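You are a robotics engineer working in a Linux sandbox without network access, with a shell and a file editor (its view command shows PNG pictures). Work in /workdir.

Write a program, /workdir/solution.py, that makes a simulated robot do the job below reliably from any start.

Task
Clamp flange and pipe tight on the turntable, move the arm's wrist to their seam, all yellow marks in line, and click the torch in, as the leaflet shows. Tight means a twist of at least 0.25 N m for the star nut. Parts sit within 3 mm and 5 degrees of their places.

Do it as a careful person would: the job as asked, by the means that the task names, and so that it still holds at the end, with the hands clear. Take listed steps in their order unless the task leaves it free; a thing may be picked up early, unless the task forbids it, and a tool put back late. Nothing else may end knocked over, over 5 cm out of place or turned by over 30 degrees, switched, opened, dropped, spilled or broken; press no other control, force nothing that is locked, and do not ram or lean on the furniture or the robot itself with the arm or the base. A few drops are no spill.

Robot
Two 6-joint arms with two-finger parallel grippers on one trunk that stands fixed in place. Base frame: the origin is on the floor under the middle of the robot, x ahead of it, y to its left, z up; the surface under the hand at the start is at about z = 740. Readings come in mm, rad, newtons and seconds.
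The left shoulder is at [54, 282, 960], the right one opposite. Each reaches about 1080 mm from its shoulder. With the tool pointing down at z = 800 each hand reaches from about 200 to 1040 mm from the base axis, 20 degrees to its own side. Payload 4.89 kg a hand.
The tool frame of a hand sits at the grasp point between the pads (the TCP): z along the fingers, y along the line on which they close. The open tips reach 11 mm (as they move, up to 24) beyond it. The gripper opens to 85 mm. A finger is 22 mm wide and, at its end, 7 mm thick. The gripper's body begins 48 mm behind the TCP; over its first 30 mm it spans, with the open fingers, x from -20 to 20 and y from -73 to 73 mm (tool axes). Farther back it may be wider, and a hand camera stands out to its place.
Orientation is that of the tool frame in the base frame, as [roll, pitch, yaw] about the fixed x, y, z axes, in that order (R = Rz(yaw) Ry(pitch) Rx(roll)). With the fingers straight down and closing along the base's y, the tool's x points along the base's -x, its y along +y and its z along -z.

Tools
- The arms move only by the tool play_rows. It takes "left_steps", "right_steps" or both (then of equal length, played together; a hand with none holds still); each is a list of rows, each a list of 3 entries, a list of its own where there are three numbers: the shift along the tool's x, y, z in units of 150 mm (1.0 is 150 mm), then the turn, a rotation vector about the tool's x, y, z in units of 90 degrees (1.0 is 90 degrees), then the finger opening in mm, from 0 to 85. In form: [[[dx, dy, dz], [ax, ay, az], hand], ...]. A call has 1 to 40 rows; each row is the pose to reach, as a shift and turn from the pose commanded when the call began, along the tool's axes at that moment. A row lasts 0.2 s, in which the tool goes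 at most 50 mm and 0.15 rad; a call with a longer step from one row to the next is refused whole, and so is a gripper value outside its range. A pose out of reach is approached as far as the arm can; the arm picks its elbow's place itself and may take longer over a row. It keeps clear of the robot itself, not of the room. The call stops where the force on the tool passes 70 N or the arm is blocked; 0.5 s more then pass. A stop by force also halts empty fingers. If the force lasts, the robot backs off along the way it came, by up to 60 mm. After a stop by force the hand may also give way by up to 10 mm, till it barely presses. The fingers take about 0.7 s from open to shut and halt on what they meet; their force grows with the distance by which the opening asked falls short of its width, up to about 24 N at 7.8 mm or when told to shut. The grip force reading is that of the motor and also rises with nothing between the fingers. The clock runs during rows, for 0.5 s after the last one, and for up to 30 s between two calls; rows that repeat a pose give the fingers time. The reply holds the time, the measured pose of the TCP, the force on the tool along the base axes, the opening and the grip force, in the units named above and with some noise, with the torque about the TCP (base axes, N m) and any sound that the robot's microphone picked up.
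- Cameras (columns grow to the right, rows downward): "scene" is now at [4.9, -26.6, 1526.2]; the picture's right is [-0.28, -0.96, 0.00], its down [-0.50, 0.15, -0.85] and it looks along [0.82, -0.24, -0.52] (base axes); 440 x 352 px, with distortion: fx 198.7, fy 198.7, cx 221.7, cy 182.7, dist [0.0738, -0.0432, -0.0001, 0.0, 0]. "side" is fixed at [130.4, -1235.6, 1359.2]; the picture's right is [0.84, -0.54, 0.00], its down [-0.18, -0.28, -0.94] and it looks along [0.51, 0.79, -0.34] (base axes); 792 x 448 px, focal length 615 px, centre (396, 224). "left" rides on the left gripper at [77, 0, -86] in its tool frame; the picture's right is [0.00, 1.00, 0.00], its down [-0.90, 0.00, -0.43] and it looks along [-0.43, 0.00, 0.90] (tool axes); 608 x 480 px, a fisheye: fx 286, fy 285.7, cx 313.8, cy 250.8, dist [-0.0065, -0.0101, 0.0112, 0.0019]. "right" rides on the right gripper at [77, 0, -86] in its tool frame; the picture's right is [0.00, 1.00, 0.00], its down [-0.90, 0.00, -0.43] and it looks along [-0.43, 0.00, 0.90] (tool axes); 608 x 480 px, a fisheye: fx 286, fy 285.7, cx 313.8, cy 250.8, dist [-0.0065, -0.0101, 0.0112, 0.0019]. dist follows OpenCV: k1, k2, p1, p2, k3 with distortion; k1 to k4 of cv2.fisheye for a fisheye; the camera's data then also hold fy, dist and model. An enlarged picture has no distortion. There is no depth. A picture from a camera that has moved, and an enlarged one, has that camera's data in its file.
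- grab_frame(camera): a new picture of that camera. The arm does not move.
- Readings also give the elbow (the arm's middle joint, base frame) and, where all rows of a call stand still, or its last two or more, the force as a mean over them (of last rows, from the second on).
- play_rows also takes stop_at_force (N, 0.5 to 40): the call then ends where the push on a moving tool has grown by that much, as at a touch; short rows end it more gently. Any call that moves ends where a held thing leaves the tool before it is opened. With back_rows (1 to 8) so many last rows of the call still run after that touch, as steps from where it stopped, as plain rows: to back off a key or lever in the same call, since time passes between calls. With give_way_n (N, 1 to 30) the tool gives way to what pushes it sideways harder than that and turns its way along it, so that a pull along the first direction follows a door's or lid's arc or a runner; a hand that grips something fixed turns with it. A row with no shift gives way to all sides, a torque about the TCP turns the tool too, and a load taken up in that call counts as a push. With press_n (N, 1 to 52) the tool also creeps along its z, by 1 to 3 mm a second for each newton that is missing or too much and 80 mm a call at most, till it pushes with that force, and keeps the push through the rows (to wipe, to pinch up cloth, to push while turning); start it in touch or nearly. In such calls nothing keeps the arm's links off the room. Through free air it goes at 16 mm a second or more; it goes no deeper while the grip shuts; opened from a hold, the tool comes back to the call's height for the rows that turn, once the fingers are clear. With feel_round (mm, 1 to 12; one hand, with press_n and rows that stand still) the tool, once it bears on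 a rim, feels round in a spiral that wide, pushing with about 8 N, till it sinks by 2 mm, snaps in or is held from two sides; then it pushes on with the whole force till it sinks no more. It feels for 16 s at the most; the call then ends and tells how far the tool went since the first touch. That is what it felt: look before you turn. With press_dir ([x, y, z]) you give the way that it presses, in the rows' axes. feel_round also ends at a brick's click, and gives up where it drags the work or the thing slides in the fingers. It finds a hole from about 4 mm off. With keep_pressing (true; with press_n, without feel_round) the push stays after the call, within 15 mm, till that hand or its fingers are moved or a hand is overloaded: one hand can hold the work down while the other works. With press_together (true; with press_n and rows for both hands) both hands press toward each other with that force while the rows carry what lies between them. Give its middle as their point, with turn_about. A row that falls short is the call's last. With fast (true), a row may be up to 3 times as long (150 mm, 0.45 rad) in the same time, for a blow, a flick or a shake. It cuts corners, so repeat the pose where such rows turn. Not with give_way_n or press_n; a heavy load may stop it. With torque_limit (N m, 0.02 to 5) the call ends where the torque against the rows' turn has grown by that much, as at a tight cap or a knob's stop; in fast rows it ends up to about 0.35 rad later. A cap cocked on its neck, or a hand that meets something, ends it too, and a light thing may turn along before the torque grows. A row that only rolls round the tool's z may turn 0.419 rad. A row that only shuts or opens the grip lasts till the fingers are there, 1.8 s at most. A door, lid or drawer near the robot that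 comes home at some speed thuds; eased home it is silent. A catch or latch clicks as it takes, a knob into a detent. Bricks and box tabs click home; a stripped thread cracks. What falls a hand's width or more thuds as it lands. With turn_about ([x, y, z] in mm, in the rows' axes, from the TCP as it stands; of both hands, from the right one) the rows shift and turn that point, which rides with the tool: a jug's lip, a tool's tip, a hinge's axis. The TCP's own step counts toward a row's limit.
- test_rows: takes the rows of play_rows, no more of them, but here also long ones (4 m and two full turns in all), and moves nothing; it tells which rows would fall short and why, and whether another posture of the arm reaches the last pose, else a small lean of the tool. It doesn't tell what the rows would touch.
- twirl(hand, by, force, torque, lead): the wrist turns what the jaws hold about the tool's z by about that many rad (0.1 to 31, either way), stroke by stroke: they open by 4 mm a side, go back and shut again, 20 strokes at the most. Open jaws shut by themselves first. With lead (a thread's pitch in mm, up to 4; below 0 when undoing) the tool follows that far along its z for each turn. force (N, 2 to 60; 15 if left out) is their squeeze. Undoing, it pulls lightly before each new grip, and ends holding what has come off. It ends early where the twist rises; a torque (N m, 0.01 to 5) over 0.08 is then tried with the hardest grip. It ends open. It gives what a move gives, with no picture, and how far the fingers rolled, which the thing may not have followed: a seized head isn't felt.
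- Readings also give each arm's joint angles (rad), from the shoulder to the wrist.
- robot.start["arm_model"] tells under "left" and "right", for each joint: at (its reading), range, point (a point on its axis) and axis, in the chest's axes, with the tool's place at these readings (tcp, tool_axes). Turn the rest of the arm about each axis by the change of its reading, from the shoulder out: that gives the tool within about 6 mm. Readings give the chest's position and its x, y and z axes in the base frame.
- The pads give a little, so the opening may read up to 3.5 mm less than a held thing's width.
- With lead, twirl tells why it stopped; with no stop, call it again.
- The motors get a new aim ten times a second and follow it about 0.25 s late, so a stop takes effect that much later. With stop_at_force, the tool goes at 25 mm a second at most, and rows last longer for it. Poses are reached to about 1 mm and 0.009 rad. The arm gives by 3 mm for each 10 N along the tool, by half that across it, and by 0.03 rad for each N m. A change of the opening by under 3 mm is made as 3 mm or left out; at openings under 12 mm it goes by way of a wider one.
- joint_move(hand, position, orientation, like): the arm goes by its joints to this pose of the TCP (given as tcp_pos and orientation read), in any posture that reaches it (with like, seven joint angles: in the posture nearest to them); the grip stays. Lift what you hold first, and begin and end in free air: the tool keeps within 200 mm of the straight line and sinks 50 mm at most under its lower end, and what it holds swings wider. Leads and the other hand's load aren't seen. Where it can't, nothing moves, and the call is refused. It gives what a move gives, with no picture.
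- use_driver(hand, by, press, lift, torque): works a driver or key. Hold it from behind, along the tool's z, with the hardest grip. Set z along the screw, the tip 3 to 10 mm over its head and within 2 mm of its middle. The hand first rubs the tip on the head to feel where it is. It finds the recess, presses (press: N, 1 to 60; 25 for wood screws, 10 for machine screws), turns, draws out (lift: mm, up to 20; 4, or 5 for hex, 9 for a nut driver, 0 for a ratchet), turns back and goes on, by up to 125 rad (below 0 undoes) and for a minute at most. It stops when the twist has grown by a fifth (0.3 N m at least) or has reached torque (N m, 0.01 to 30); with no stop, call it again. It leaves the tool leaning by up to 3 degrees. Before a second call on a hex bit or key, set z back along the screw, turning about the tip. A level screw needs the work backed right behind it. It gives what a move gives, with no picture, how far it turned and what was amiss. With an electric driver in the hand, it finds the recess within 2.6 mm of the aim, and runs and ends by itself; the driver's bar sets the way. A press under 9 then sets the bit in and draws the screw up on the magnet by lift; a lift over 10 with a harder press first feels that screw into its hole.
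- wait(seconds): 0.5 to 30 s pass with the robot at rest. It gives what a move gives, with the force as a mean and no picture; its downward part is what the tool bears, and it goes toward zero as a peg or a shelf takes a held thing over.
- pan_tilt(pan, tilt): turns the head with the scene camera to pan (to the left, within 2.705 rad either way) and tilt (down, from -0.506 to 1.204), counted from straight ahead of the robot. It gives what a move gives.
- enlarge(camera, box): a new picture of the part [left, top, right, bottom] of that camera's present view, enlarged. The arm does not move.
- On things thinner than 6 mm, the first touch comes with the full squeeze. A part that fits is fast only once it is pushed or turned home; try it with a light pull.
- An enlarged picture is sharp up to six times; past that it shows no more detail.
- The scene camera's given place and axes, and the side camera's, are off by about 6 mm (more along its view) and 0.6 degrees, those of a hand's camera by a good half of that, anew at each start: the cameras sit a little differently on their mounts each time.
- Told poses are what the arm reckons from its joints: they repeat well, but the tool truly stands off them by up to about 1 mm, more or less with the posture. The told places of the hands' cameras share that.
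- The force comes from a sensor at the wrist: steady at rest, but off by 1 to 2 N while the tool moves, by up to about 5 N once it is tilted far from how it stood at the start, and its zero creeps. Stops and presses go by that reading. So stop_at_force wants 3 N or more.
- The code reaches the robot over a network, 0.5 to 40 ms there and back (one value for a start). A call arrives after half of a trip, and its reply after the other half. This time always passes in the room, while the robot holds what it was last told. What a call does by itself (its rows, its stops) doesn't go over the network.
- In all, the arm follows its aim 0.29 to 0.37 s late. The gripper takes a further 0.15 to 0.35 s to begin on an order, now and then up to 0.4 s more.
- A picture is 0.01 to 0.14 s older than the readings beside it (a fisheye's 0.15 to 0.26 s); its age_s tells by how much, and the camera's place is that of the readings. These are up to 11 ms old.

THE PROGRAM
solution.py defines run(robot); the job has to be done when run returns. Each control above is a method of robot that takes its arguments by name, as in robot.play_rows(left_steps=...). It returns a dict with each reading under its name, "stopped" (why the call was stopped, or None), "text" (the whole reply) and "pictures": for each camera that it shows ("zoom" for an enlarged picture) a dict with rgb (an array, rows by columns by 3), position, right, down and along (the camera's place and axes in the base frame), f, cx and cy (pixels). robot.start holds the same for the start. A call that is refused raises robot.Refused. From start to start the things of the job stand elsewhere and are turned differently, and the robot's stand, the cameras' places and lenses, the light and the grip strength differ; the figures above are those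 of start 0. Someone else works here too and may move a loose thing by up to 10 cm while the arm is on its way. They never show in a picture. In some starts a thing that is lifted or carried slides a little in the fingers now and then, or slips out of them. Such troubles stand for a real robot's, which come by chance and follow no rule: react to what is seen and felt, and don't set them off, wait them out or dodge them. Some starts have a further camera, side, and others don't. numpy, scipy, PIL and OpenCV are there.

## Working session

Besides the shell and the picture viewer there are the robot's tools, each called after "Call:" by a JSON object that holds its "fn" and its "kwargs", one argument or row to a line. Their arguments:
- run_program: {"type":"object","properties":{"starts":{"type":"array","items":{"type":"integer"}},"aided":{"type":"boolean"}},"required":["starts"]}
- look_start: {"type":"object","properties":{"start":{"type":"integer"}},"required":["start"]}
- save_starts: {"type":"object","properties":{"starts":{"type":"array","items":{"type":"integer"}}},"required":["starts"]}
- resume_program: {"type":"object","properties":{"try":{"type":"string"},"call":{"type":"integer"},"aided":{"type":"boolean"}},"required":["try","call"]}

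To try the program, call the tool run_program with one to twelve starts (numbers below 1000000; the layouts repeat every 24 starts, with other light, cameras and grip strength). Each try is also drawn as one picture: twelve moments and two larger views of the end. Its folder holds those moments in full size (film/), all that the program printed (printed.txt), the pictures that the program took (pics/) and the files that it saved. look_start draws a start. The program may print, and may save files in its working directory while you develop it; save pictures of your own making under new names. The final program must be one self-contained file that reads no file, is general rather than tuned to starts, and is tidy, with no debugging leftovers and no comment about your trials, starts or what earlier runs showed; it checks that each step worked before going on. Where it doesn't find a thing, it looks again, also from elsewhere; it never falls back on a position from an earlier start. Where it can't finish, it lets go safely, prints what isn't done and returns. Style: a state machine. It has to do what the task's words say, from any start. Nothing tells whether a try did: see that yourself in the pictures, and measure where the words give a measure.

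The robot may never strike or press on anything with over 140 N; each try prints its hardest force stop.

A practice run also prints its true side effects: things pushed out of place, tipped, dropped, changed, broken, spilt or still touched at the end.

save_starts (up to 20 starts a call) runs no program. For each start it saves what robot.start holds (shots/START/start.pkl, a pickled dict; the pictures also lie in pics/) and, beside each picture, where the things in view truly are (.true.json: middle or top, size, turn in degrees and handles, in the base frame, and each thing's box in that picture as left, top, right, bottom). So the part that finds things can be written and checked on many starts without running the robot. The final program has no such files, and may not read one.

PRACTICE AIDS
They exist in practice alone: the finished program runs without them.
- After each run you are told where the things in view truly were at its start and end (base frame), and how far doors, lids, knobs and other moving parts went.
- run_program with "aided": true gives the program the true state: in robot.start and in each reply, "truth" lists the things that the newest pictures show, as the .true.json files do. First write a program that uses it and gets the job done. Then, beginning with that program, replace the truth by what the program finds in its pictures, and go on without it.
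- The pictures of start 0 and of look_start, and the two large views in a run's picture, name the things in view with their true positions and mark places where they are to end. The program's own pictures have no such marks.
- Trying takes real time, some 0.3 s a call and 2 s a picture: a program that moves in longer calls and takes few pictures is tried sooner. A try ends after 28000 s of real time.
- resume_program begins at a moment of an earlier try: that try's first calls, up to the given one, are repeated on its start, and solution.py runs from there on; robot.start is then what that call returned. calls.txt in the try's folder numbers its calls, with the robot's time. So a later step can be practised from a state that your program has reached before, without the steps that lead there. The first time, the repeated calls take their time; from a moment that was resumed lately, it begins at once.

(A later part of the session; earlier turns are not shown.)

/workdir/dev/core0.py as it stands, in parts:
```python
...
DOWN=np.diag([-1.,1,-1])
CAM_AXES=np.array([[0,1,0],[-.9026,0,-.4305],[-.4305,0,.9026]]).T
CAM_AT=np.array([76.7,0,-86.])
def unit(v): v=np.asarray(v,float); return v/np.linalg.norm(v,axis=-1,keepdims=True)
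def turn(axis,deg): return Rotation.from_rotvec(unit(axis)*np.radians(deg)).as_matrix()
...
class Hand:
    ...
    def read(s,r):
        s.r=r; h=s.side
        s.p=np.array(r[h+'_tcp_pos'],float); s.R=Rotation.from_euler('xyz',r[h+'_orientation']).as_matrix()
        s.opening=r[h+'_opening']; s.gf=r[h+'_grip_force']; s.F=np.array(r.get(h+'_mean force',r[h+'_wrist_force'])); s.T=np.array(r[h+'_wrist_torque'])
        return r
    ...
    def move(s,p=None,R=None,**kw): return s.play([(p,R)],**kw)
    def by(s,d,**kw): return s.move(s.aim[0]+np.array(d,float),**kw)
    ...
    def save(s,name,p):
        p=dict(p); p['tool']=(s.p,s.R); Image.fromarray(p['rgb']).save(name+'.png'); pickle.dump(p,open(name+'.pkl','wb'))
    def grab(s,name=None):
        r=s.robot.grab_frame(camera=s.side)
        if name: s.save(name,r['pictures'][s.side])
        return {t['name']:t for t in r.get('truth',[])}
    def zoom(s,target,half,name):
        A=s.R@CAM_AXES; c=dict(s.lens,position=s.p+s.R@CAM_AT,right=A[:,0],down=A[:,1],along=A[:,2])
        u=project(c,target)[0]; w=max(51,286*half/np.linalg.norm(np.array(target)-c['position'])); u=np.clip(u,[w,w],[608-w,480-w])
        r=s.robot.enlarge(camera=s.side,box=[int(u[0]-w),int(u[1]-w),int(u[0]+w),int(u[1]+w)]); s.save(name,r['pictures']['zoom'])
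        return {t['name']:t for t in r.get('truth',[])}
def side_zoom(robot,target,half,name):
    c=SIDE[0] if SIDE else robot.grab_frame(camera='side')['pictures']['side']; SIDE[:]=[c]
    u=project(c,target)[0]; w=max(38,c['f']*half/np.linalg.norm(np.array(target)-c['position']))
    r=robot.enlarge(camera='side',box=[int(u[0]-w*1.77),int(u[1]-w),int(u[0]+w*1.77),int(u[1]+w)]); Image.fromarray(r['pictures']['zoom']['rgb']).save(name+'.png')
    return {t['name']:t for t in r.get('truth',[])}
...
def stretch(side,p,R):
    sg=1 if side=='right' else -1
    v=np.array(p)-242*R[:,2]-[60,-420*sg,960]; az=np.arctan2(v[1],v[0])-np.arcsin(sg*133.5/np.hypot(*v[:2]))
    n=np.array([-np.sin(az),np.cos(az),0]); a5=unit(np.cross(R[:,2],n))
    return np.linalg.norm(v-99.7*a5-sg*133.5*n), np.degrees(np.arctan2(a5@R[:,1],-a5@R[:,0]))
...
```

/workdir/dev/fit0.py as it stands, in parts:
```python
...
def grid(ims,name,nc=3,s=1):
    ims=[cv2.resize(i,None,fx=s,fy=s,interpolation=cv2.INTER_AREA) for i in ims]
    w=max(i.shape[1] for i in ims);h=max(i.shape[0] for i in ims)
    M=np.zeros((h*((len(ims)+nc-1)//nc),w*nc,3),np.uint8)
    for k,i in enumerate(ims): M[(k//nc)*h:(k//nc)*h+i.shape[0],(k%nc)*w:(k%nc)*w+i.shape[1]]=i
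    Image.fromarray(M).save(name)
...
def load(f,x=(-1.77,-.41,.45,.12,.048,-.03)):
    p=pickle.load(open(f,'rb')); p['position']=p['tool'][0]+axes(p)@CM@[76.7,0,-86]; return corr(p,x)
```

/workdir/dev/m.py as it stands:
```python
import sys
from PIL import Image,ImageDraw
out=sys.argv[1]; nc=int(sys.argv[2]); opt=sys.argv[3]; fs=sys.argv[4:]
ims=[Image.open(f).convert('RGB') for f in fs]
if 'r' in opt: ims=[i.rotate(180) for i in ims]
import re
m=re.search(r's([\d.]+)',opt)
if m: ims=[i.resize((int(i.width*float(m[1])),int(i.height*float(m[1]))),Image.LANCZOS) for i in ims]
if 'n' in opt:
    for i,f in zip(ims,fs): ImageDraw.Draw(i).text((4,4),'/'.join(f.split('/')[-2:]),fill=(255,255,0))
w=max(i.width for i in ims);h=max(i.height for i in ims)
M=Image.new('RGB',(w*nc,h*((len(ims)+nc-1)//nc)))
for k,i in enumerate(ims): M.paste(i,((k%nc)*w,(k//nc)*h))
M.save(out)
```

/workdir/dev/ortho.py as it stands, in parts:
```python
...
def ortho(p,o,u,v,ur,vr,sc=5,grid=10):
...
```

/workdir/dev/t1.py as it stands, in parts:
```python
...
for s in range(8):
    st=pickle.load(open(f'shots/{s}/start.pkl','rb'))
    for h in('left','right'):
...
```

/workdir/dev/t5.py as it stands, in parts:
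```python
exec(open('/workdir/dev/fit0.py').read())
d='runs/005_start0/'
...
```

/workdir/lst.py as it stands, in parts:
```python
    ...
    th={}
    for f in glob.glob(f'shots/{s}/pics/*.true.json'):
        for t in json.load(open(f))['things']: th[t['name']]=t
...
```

View /workdir/my/a.png

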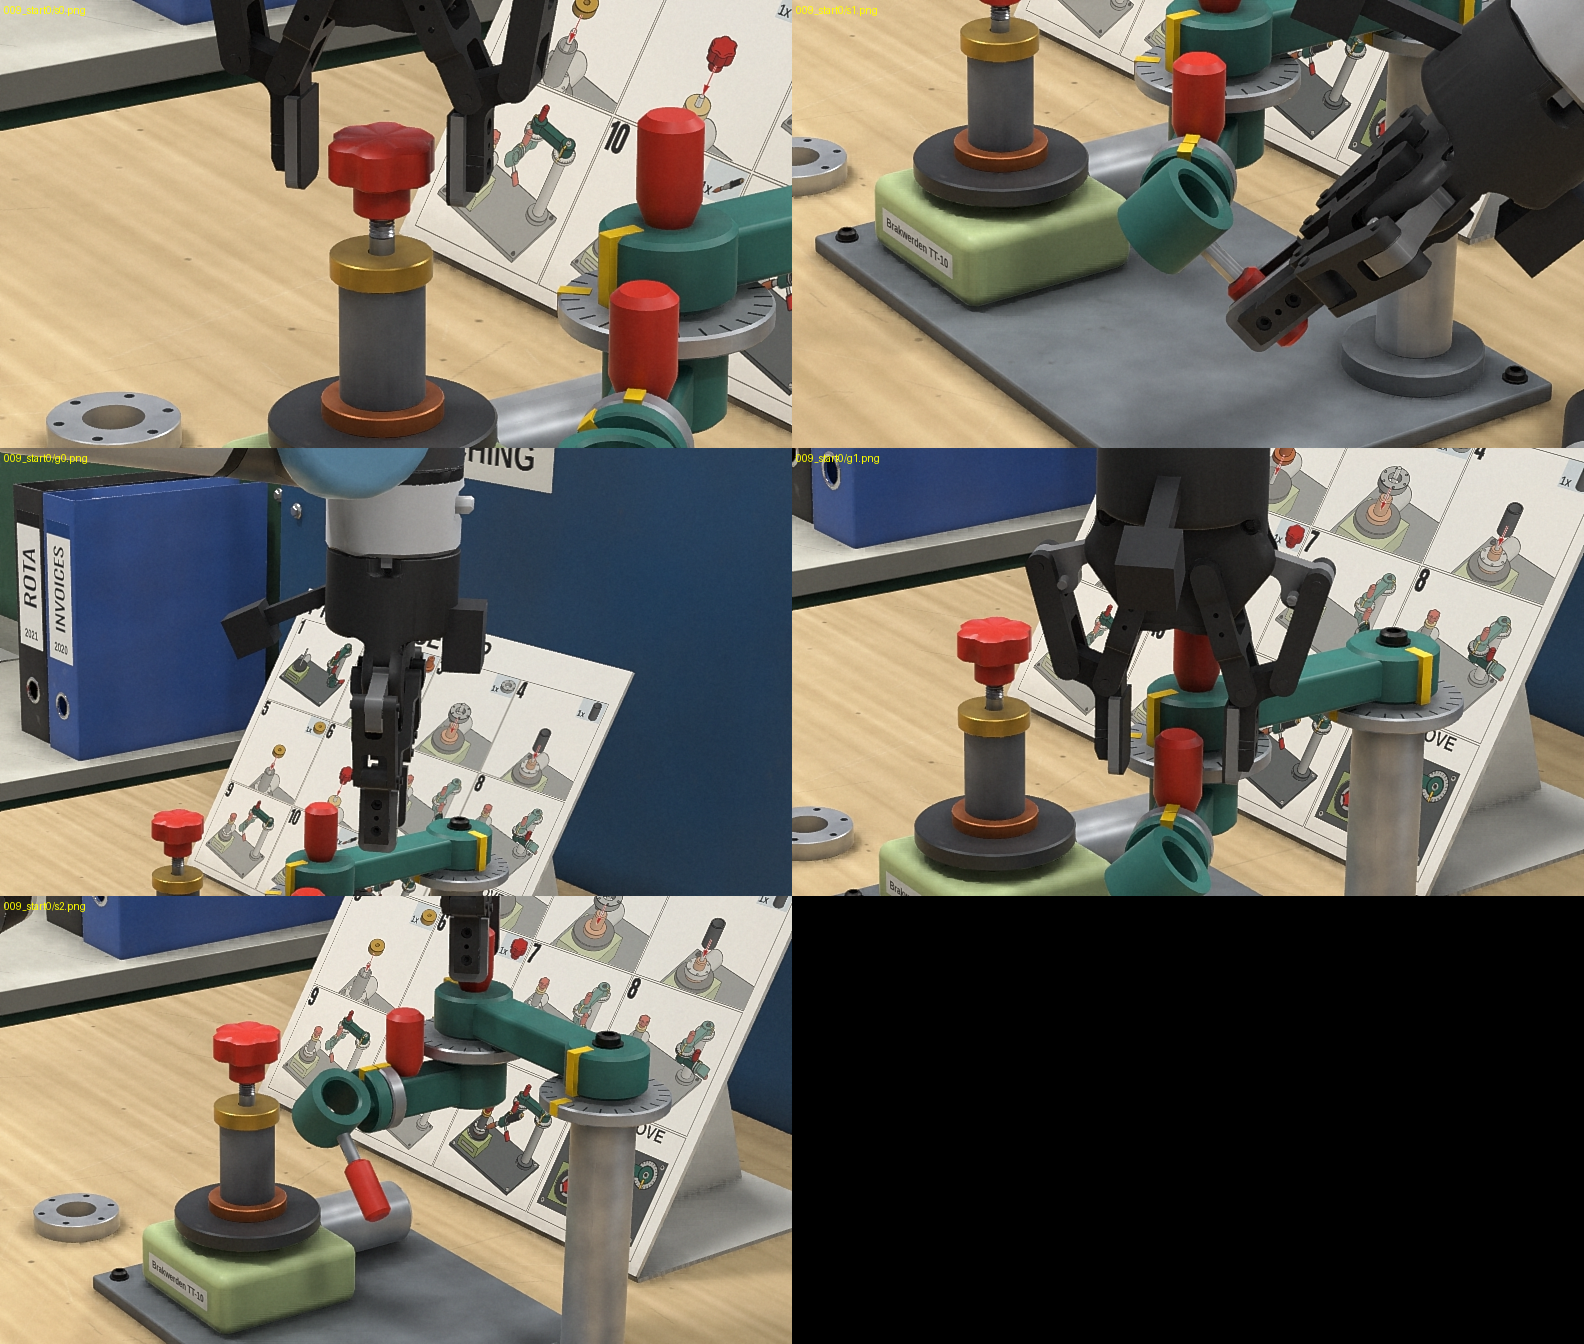

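```bash
cd /workdir; tail -4 runs/009_start0/calls.txt; cat > dev/e5.py <<'EOF'
STUD=np.array([820,-130,740.]); S=np.array([920,-340,740.])
def show(h,name=None):
    t=h.grab(name); print({k:v.get('now') for k,v in t.items() if 'now' in v},t.get('teaching torch')); return t
def look(cam,target):
    a=unit(np.array(target,float)-cam); r=unit(np.cross(Z,a)); R=np.array([r,np.cross(a,r),a]).T@CAM_AXES.T
    return np.array(cam)-R@CAM_AT,R
def run(robot):
    L,R=Hand(robot,'left'),Hand(robot,'right')
    R.move([885,-255,1000]); R.move([780,-420,1040],DOWN)
    c=np.array([893,-489,755.]); n=unit([-1,-1,0]); g=c-48*n
    R0=np.array([n,np.cross(-Z,n),-Z]).T; Rg=R0@turn(Y,15)
    print(Rg, stretch('right',g+Z*10,Rg))
    R.move(g+Z*190+[-30,-30,0],R0,grip=46); show(R,'t0'); R.zoom(c,110,'t0z')
    R.move(g+Z*110,Rg); show(R,'t1'); R.zoom(c+10*n,70,'t1z')
    t=g-Rg[:,2]*13
    R.move(t+Z*30,Rg); R.move(t,Rg,step=5,stop_at_force=5); R.move(grip=0); show(R,'h0')
    R.by(Z*150,step=20); show(R,'h1'); R.zoom(R.p+R.R@[60,0,10],55,'h1z')
    off=Rg.T@(g-t); 
    K=S+[-100,120,161]; a=unit([0,1,-1]); z=unit(np.array([1,0,0])+unit([0,-1,-1])); Ri=np.array([a,np.cross(z,a),z]).T@turn(Y,15)
    R.move([700,-400,1050])
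    p=K-a*(15+143+15)-Ri@off
    R.move(p+[0,0,30],Ri); R.move(p,Ri,hold=2); show(R,'h2'); R.zoom(R.p+R.R@[60,0,10],55,'h2z'); print('off',off,'Ri',Ri.tolist())
    side_zoom(robot,K-a*60,110,'s0')
EOF
cat dev/core0.py dev/e5.py > solution.py
```

```text
191 282.2 s grab_frame
192 283.0 s play_rows
193 283.0 s grab_frame
194 283.2 s enlarge
```

Call:
{"fn": "resume_program", "kwargs": {
  "try": "009_start0",
  "call": 193,
  "aided": true
}}

```text
start 0: the program ran to its end; ended at 306 s after 22 calls; force stops 0; side effects: tp torch is still touched; picture: runs/010_start0/film.png
truly, at the start (base frame, mm): copper mandrel middle [706.0, -52.0, 758.0], turned -99.0 degrees; steel flange middle [851.0, 43.0, 746.0], turned 94.0 degrees; pipe stub middle [718.0, 58.0, 765.0], turned -52.0 degrees; brass clamp washer middle [983.0, 39.0, 745.0], turned -174.0 degrees; star nut middle [796.0, 250.0, 755.0], turned -110.0 degrees; teaching torch middle [893.0, -489.0, 756.0], turned -45.0 degrees; forearm middle [788.0, -352.0, 910.0], turned to 45.0 degrees (shut 15.0, open 120.0); wrist middle [743.0, -412.0, 901.0], turned to 0.0 degrees (shut 0.0, open 60.0); upper arm middle [856.0, -340.0, 945.0], turned to 90.0 degrees (shut -15.0, open 105.0)
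truly, at the end (base frame, mm): copper mandrel middle [820.0, -130.0, 825.0], turned -99.0 degrees; steel flange middle [790.0, 40.0, 746.0], turned -134.0 degrees; pipe stub middle [820.0, -130.0, 840.0], turned -54.0 degrees; brass clamp washer middle [820.0, -130.0, 870.0], turned 174.0 degrees; star nut middle [820.0, -130.0, 907.0], turned -69.0 degrees; teaching torch middle [820.0, -308.0, 990.0], turned -100.0 degrees; upper arm middle [904.0, -278.0, 945.0], turned to 14.7 degrees (shut -15.0, open 105.0); wrist middle [803.0, -254.0, 893.0], turned to 45.0 degrees (shut 0.0, open 60.0); forearm middle [873.0, -229.0, 910.0], turned to 89.8 degrees (shut 15.0, open 120.0)
truly, parts that move: forearm turns from 15 (shut) to 120 (open) degrees: 45 at the start, 44.3 to 90.2 on the way, 89.8 at the end; wrist turns from 0 (shut) to 60 (open) degrees: 0 at the start, 0 to 45.3 on the way, 45 at the end; upper arm turns from -15 (shut) to 105 (open) degrees: 90 at the start, -0 to 90.7 on the way, 14.7 at the end
4.7, 'wrist': 45.0, 'forearm': 89.8} {'name': 'teaching torch', 'centre': [893.0, -489.0, 756.0], 'size': [32.0, 32.0, 191.0], 'yaw': -45.0, 'tilt': 90, 'foot_top_z': [734.0, 779.0]}
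 290.0 r move [ 926.4 -454.8  863.9] [-5.8 14.3 44.6] F [ 0.3  0.9 -0.8] T [-0.16, 0.06, 0.01] op 44.8 0.1 stops so far: 1, the hardest at 73 N
{'upper arm': 14.7, 'forearm': 89.8, 'wrist': 45.0} {'name': 'teaching torch', 'centre': [893.0, -489.0, 756.0], 'size': [32.0, 32.0, 191.0], 'yaw': -45.0, 'tilt': 90, 'foot_top_z': [734.0, 779.0]}
 291.6 r move [ 927.9 -452.3  796.5] [-5.6 14.4 44.6] F [ 0.6  0.  -1.2] T [-0.05, 0.11, -0.01] op 44.8 0.1 stops so far: 1, the hardest at 73 N
 293.4 r move [ 929.3 -452.7  767.5] [-6.2 14.3 44.9] F [ 0.3  0.8 -0.8] T [-0.15, 0.04, 0.01] op 44.8 0.1 stops so far: 1, the hardest at 73 N
 295.4 r move [ 929.2 -452.7  767.7] [-6.3 14.2 45. ] F [0.3 1.1 0.3] T [-0.16, 0.13, 0.01] op 26.8 23.2 stops so far: 1, the hardest at 73 N
{'upper arm': 14.7, 'wrist': 45.0, 'forearm': 89.8} {'name': 'teaching torch', 'centre': [893.0, -489.0, 756.0], 'size': [32.0, 32.0, 191.0], 'yaw': -45.0, 'tilt': 90, 'foot_top_z': [733.0, 778.0]}
 297.4 r move [ 927.2 -453.5  869.8] [-6.2 14.  45. ] F [ 0.1  0.3 -3.6] T [-0.06, 0.02, 0.01] op 26.8 23.6 right hand out of reach, approached as far as the arm can: row 6 (row 6: joint 3 at its end (1 is at the shoulder); short by 10.0 mm and 0.0 rad) stops so far: 1, the hardest at 73 N
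{'upper arm': 14.7, 'forearm': 89.8, 'wrist': 45.0} {'name': 'teaching torch', 'centre': [891.0, -490.0, 858.0], 'size': [32.0, 32.0, 191.0], 'yaw': -45.0, 'tilt': 90, 'foot_top_z': [835.0, 881.0]}
 300.2 r move [ 699.9 -400.  1049.3] [-6.2 14.1 45. ] F [ 0.4  0.5 -4.3] T [-0.11, 0.05, 0.0] op 26.8 23.6 stops so far: 1, the hardest at 73 N
 304.2 r move [ 811.9 -337.4 1062.3] [  7.9 -50.5 -61.7] F [-1.5  2.2 -4.4] T [-0.36, -0.36, -0.18] op 26.8 24.0 stops so far: 1, the hardest at 73 N
 305.4 r move [ 811.6 -338.3 1032.9] [  7.9 -50.5 -61.6] F [-1.2  2.4 -4.7] T [-0.39, -0.36, -0.19] op 26.8 24.2 stops so far: 1, the hardest at 73 N
{'upper arm': 14.7, 'wrist': 45.0, 'forearm': 89.8} {'name': 'teaching torch', 'centre': [820.0, -308.0, 990.0], 'size': [32.0, 32.0, 191.0], 'yaw': -100.0, 'tilt': 45, 'foot_top_z': [910.0, 1070.0]}
off [ 0.  0. 13.] Ri [[-0.1830127018922193, 0.7071067811865474, 0.6830127018922192], [0.8124222244434796, 0.4999999999999999, -0.29995021125231475], [-0.5536031793409588, 0.4999999999999999, -0.6659756150367534]]
```

```bash
cd /workdir; cut -c1-330 runs/010_start0/printed.txt | head -90; python dev/m.py my/a.png 3 ns0.85 runs/010_start0/{t0z,t1z,h0,h1z,h2z,s0}.png;  tail -4 runs/010_start0/calls.txt
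```

```text
 284.1 r move [ 885.5 -255.8 1000. ] [  0.3  -0.6 -44.9] F [ 2.5 -0.3 -0.6] T [-0.17, 0.08, -0.07] op 44.8 0.2 heard: click stops so far: 1, the hardest at 73 N
 286.1 r move [ 779.4 -419.6 1039.5] [-0.   0.3  0.1] F [ 0.   0.9 -0.2] T [-0.14, -0.02, -0.02] op 44.8 0.0 stops so far: 1, the hardest at 73 N
[[-0.7 -0.7 -0.2]
 [-0.7  0.7 -0.2]
 [ 0.3  0.  -1. ]] (np.float64(804.8853931222478), np.float64(-51.88317419699972))
 288.2 r move [ 896.  -485.1  944.3] [ 0.   0.5 44.9] F [ 0.1  1.  -0.3] T [-0.17, 0.01, -0.01] op 44.8 0.0 stops so far: 1, the hardest at 73 N
{'upper arm': 14.7, 'wrist': 45.0, 'forearm': 89.8} {'name': 'teaching torch', 'centre': [893.0, -489.0, 756.0], 'size': [32.0, 32.0, 191.0], 'yaw': -45.0, 'tilt': 90, 'foot_top_z': [734.0, 779.0]}
 290.0 r move [ 926.4 -454.8  863.9] [-5.8 14.3 44.6] F [ 0.3  0.9 -0.8] T [-0.16, 0.06, 0.01] op 44.8 0.1 stops so far: 1, the hardest at 73 N
{'upper arm': 14.7, 'forearm': 89.8, 'wrist': 45.0} {'name': 'teaching torch', 'centre': [893.0, -489.0, 756.0], 'size': [32.0, 32.0, 191.0], 'yaw': -45.0, 'tilt': 90, 'foot_top_z': [734.0, 779.0]}
 291.6 r move [ 927.9 -452.3  796.5] [-5.6 14.4 44.6] F [ 0.6  0.  -1.2] T [-0.05, 0.11, -0.01] op 44.8 0.1 stops so far: 1, the hardest at 73 N
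 293.4 r move [ 929.3 -452.7  767.5] [-6.2 14.3 44.9] F [ 0.3  0.8 -0.8] T [-0.15, 0.04, 0.01] op 44.8 0.1 stops so far: 1, the hardest at 73 N
 295.4 r move [ 929.2 -452.7  767.7] [-6.3 14.2 45. ] F [0.3 1.1 0.3] T [-0.16, 0.13, 0.01] op 26.8 23.2 stops so far: 1, the hardest at 73 N
{'upper arm': 14.7, 'wrist': 45.0, 'forearm': 89.8} {'name': 'teaching torch', 'centre': [893.0, -489.0, 756.0], 'size': [32.0, 32.0, 191.0], 'yaw': -45.0, 'tilt': 90, 'foot_top_z': [733.0, 778.0]}
 297.4 r move [ 927.2 -453.5  869.8] [-6.2 14.  45. ] F [ 0.1  0.3 -3.6] T [-0.06, 0.02, 0.01] op 26.8 23.6 right hand out of reach, approached as far as the arm can: row 6 (row 6: joint 3 at its end (1 is at the shoulder); short by 10.0 mm and 0.0 rad) stops so far: 1, the hardest at 73 N
{'upper arm': 14.7, 'forearm': 89.8, 'wrist': 45.0} {'name': 'teaching torch', 'centre': [891.0, -490.0, 858.0], 'size': [32.0, 32.0, 191.0], 'yaw': -45.0, 'tilt': 90, 'foot_top_z': [835.0, 881.0]}
 300.2 r move [ 699.9 -400.  1049.3] [-6.2 14.1 45. ] F [ 0.4  0.5 -4.3] T [-0.11, 0.05, 0.0] op 26.8 23.6 stops so far: 1, the hardest at 73 N
 304.2 r move [ 811.9 -337.4 1062.3] [  7.9 -50.5 -61.7] F [-1.5  2.2 -4.4] T [-0.36, -0.36, -0.18] op 26.8 24.0 stops so far: 1, the hardest at 73 N
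 305.4 r move [ 811.6 -338.3 1032.9] [  7.9 -50.5 -61.6] F [-1.2  2.4 -4.7] T [-0.39, -0.36, -0.19] op 26.8 24.2 stops so far: 1, the hardest at 73 N
{'upper arm': 14.7, 'wrist': 45.0, 'forearm': 89.8} {'name': 'teaching torch', 'centre': [820.0, -308.0, 990.0], 'size': [32.0, 32.0, 191.0], 'yaw': -100.0, 'tilt': 45, 'foot_top_z': [910.0, 1070.0]}
off [ 0.  0. 13.] Ri [[-0.1830127018922193, 0.7071067811865474, 0.6830127018922192], [0.8124222244434796, 0.4999999999999999, -0.29995021125231475], [-0.5536031793409588, 0.4999999999999999, -0.6659756150367534]]
212 305.4 s grab_frame
213 305.6 s enlarge
214 305.8 s grab_frame
215 305.8 s enlarge
```

View /workdir/my/a.png

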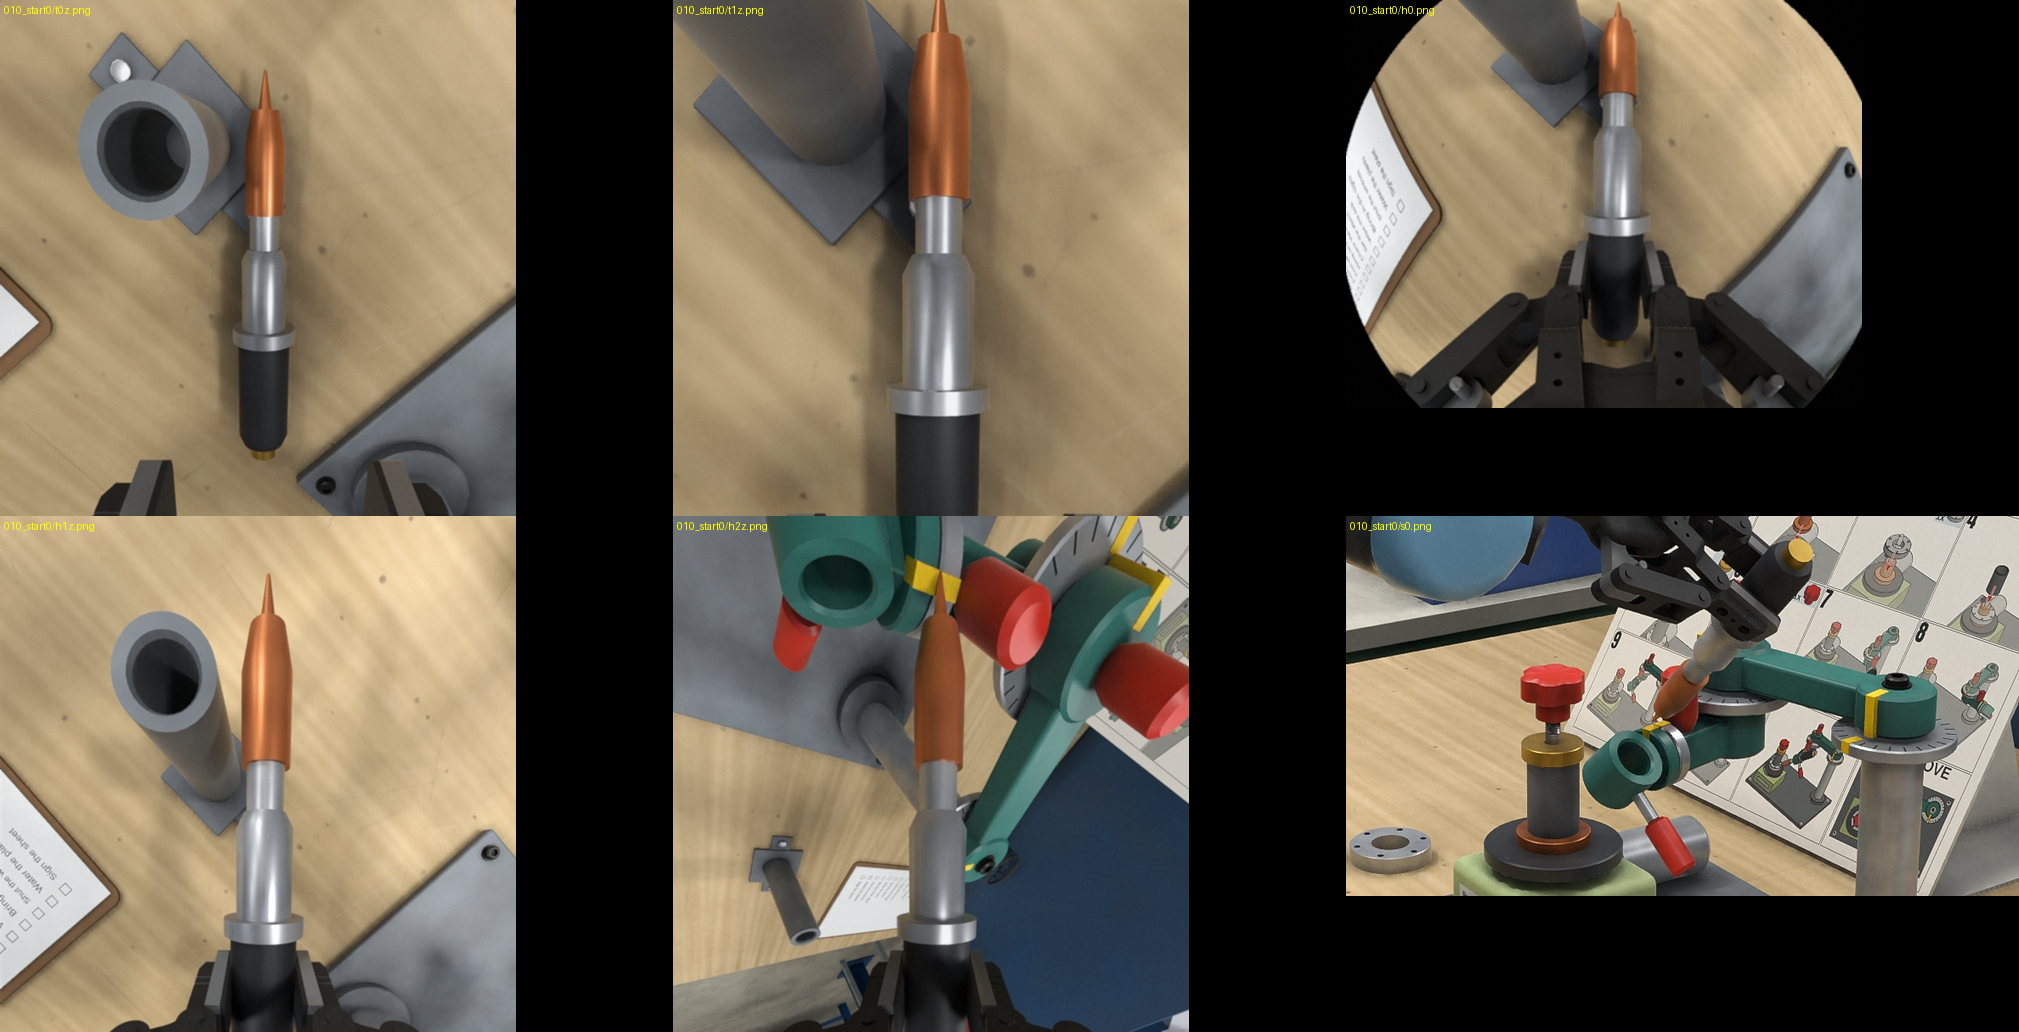

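```bash
cd /workdir && python dev/m.py my/a.png 5 s0.62 $(for i in $(seq 0 19); do python - <<EOF
import pickle;from PIL import Image
s=pickle.load(open('shots/$i/start.pkl','rb'));Image.fromarray(s['pictures']['right']['rgb']).rotate(180).save('/tmp/r$i.png');print('/tmp/r$i.png')
EOF
done)
```

```text
(no output)
```

View /workdir/my/a.png

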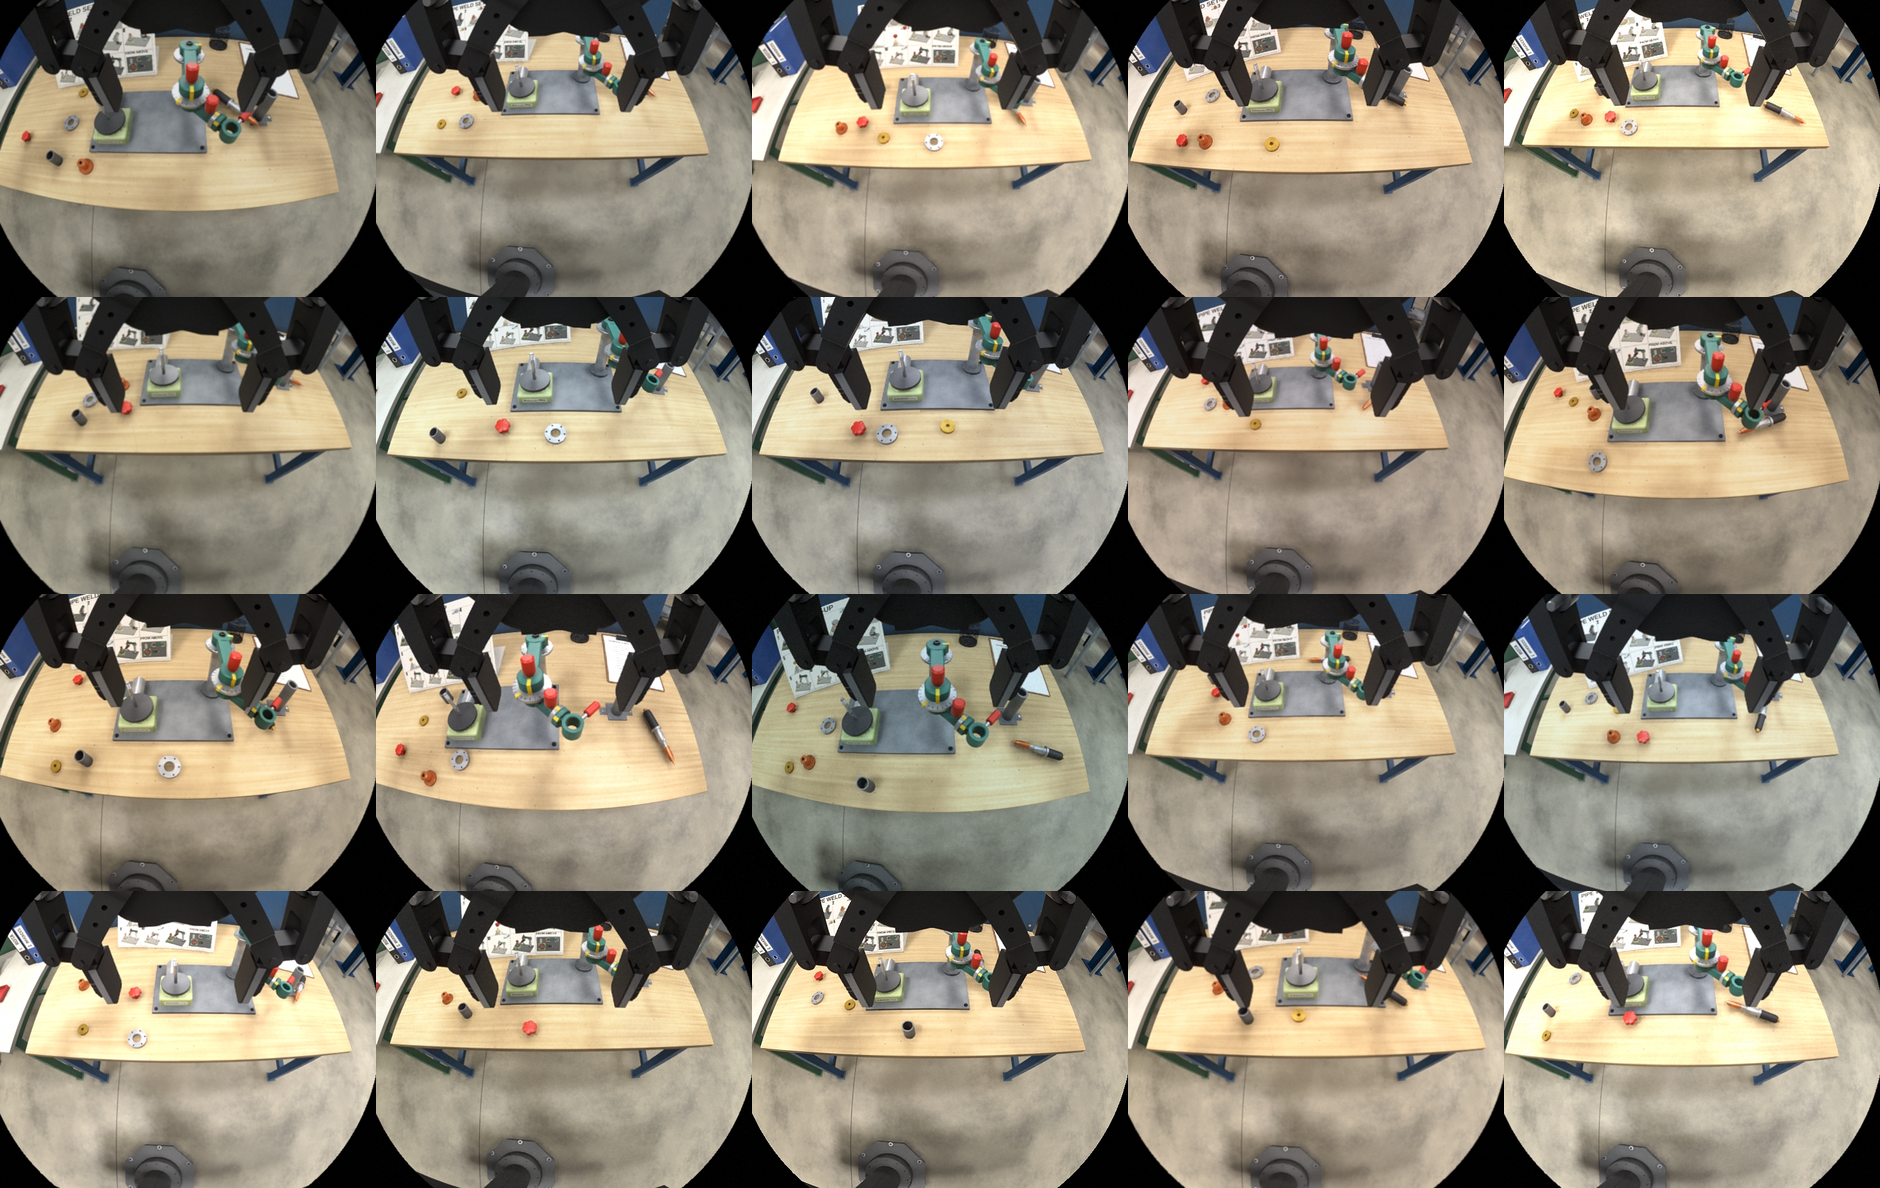

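```bash
cd /workdir && ls runs/008_start0/*.pkl; python dev/m.py my/a.png 4 ns0.8 runs/005_start0/{c0_0,c0_1,c0_2,c1_0,c1_1,c1_2,c2_0,c2_1,c2_2}.png "runs/008_start0/star 0.png" runs/008_start0/brass0.png runs/008_start0/brass1.png
```

```text
runs/008_start0/brass0.pkl
runs/008_start0/brass1.pkl
runs/008_start0/man1.pkl
runs/008_start0/pipe 0.pkl
runs/008_start0/pipe 1.pkl
runs/008_start0/star 0.pkl
runs/008_start0/steel0.pkl
runs/008_start0/steel1.pkl
```

View /workdir/my/a.png

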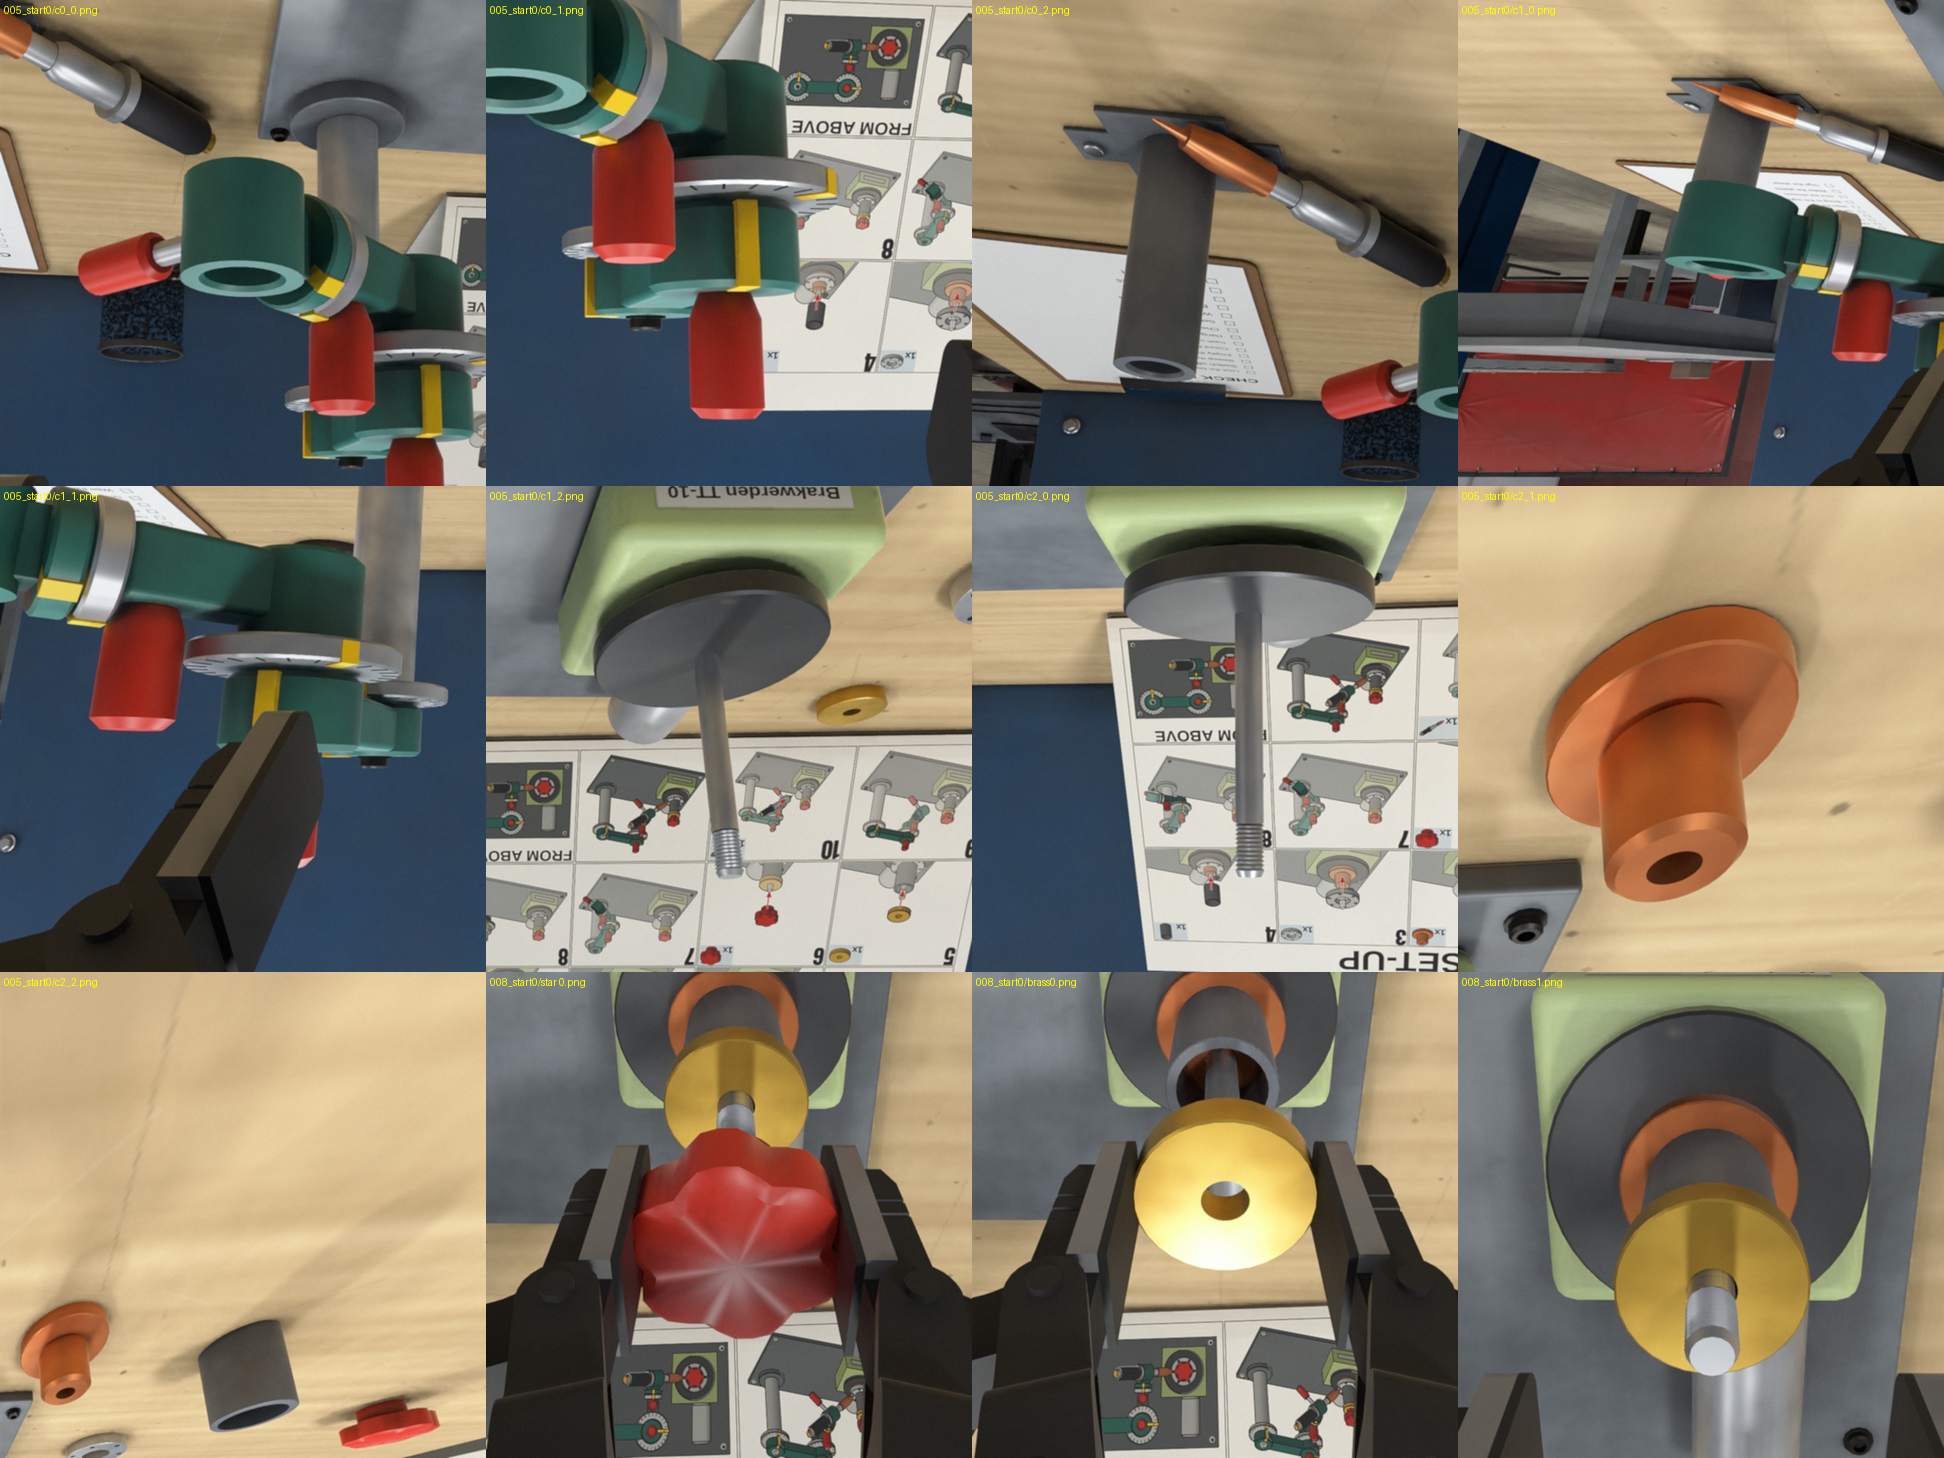

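```bash
cd /workdir && cat > dev/t6.py <<'EOF'
exec(open('/workdir/dev/fit0.py').read())
import json,glob
def truth(s):
    th={}
    for f in glob.glob(f'shots/{s}/pics/*.true.json'):
        for t in json.load(open(f))['things']: th[t['name']]=t
    return th
ims=[]
for s in (0,3,4,5,6,8,12,13,18):
    st=pickle.load(open(f'shots/{s}/start.pkl','rb')); th=truth(s); S=np.array(th['upper arm']['pivot']); S[2]=740
    p=dict(st['pictures']['scene']); p['model']='radial'
    im=ortho(p,S,[0,-1,0],[1,0,0],(-800,500),(-400,420),sc=.48,grid=100); cv2.putText(im,str(s),(20,40),0,1,(255,255,255),2); ims.append(im)
    print(s,S,th.get('leaflet'))
grid(ims,'my/a.png',3)
import sys; sys.path.insert(0,'dev')
exec(open('dev/core0.py').read())
print(stretch('right',[919.4,-220,991],turn(Z,-45)@DOWN))
R0=np.array([unit([-1,-1,0]),np.cross(-Z,unit([-1,-1,0])),-Z]).T@turn(Y,15)
print(stretch('right',[927.2,-453.5,869.8],R0),stretch('right',[870,-30,740+175],DOWN),stretch('right',[870,-30,740+215],DOWN))
st=pickle.load(open('shots/0/start.pkl','rb')); print(st['arm_model']['right']); print([k for k in st])
EOF
python dev/t6.py
```

```text
0 [ 920. -340.  740.] None
3 [ 920. -440.  740.] None
4 [ 970. -290.  740.] None
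5 [ 920. -390.  740.] None
6 [ 920. -290.  740.] None
8 [ 970. -240.  740.] None
12 [ 920. -440.  740.] None
13 [ 920. -290.  740.] None
18 [ 920. -340.  740.] None
(np.float64(819.3271648925711), np.float64(49.39856911015403))
(np.float64(818.9956272514211), np.float64(-51.78190911480844)) (np.float64(813.5440219729512), np.float64(17.170035765106746)) (np.float64(824.1443294034884), np.float64(17.170035765106746))
{'at': [-0.05952, 0.23335, 0.0, 1.44094, 1.67482, 1.57167, -0.05917], 'range': [[-2.96706, 2.96706], [-1.65806, 1.95477], [0.0, 0.0], [0.03491, 2.86234], [-1.15192, 4.76475], [-2.96706, 2.96706], [-3.05433, 3.05433]], 'point': [[60.0, -420.0, 0.0], [68.2, -282.2, 0.0], [68.2, -282.2, 0.0], [158.5, -418.9, 413.5], [547.7, -442.1, 373.0], [555.3, -315.3, 373.0], [655.2, -321.3, 273.0]], 'axis': [[0.0, 0.0, 1.0], [0.0595, 0.9982, 0.0], [0.0, 0.0, 0.0], [0.0595, 0.9982, 0.0], [-0.0595, -0.9982, 0.0], [-0.9982, 0.0595, -0.0006], [0.0005, -0.0008, -1.0]], 'slides': [False, False, False, False, False, False, False], 'tcp': [655.2, -321.5, 131.0], 'tool_axes': [[-1.0, 0.0003, -0.0005], [0.0003, 1.0, -0.0008], [0.0005, -0.0008, -1.0]]}
['stopped', 'text', 'time_s', 'left_tcp_pos', 'left_orientation', 'left_wrist_force', 'left_wrist_torque', 'left_opening', 'left_grip_force', 'left_joint angles', 'left_elbow', 'right_tcp_pos', 'right_orientation', 'right_wrist_force', 'right_wrist_torque', 'right_opening', 'right_grip_force', 'right_joint angles', 'right_elbow', 'chest position', 'chest axes', 'head pan, tilt', 'pictures', 'arm_model']
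```

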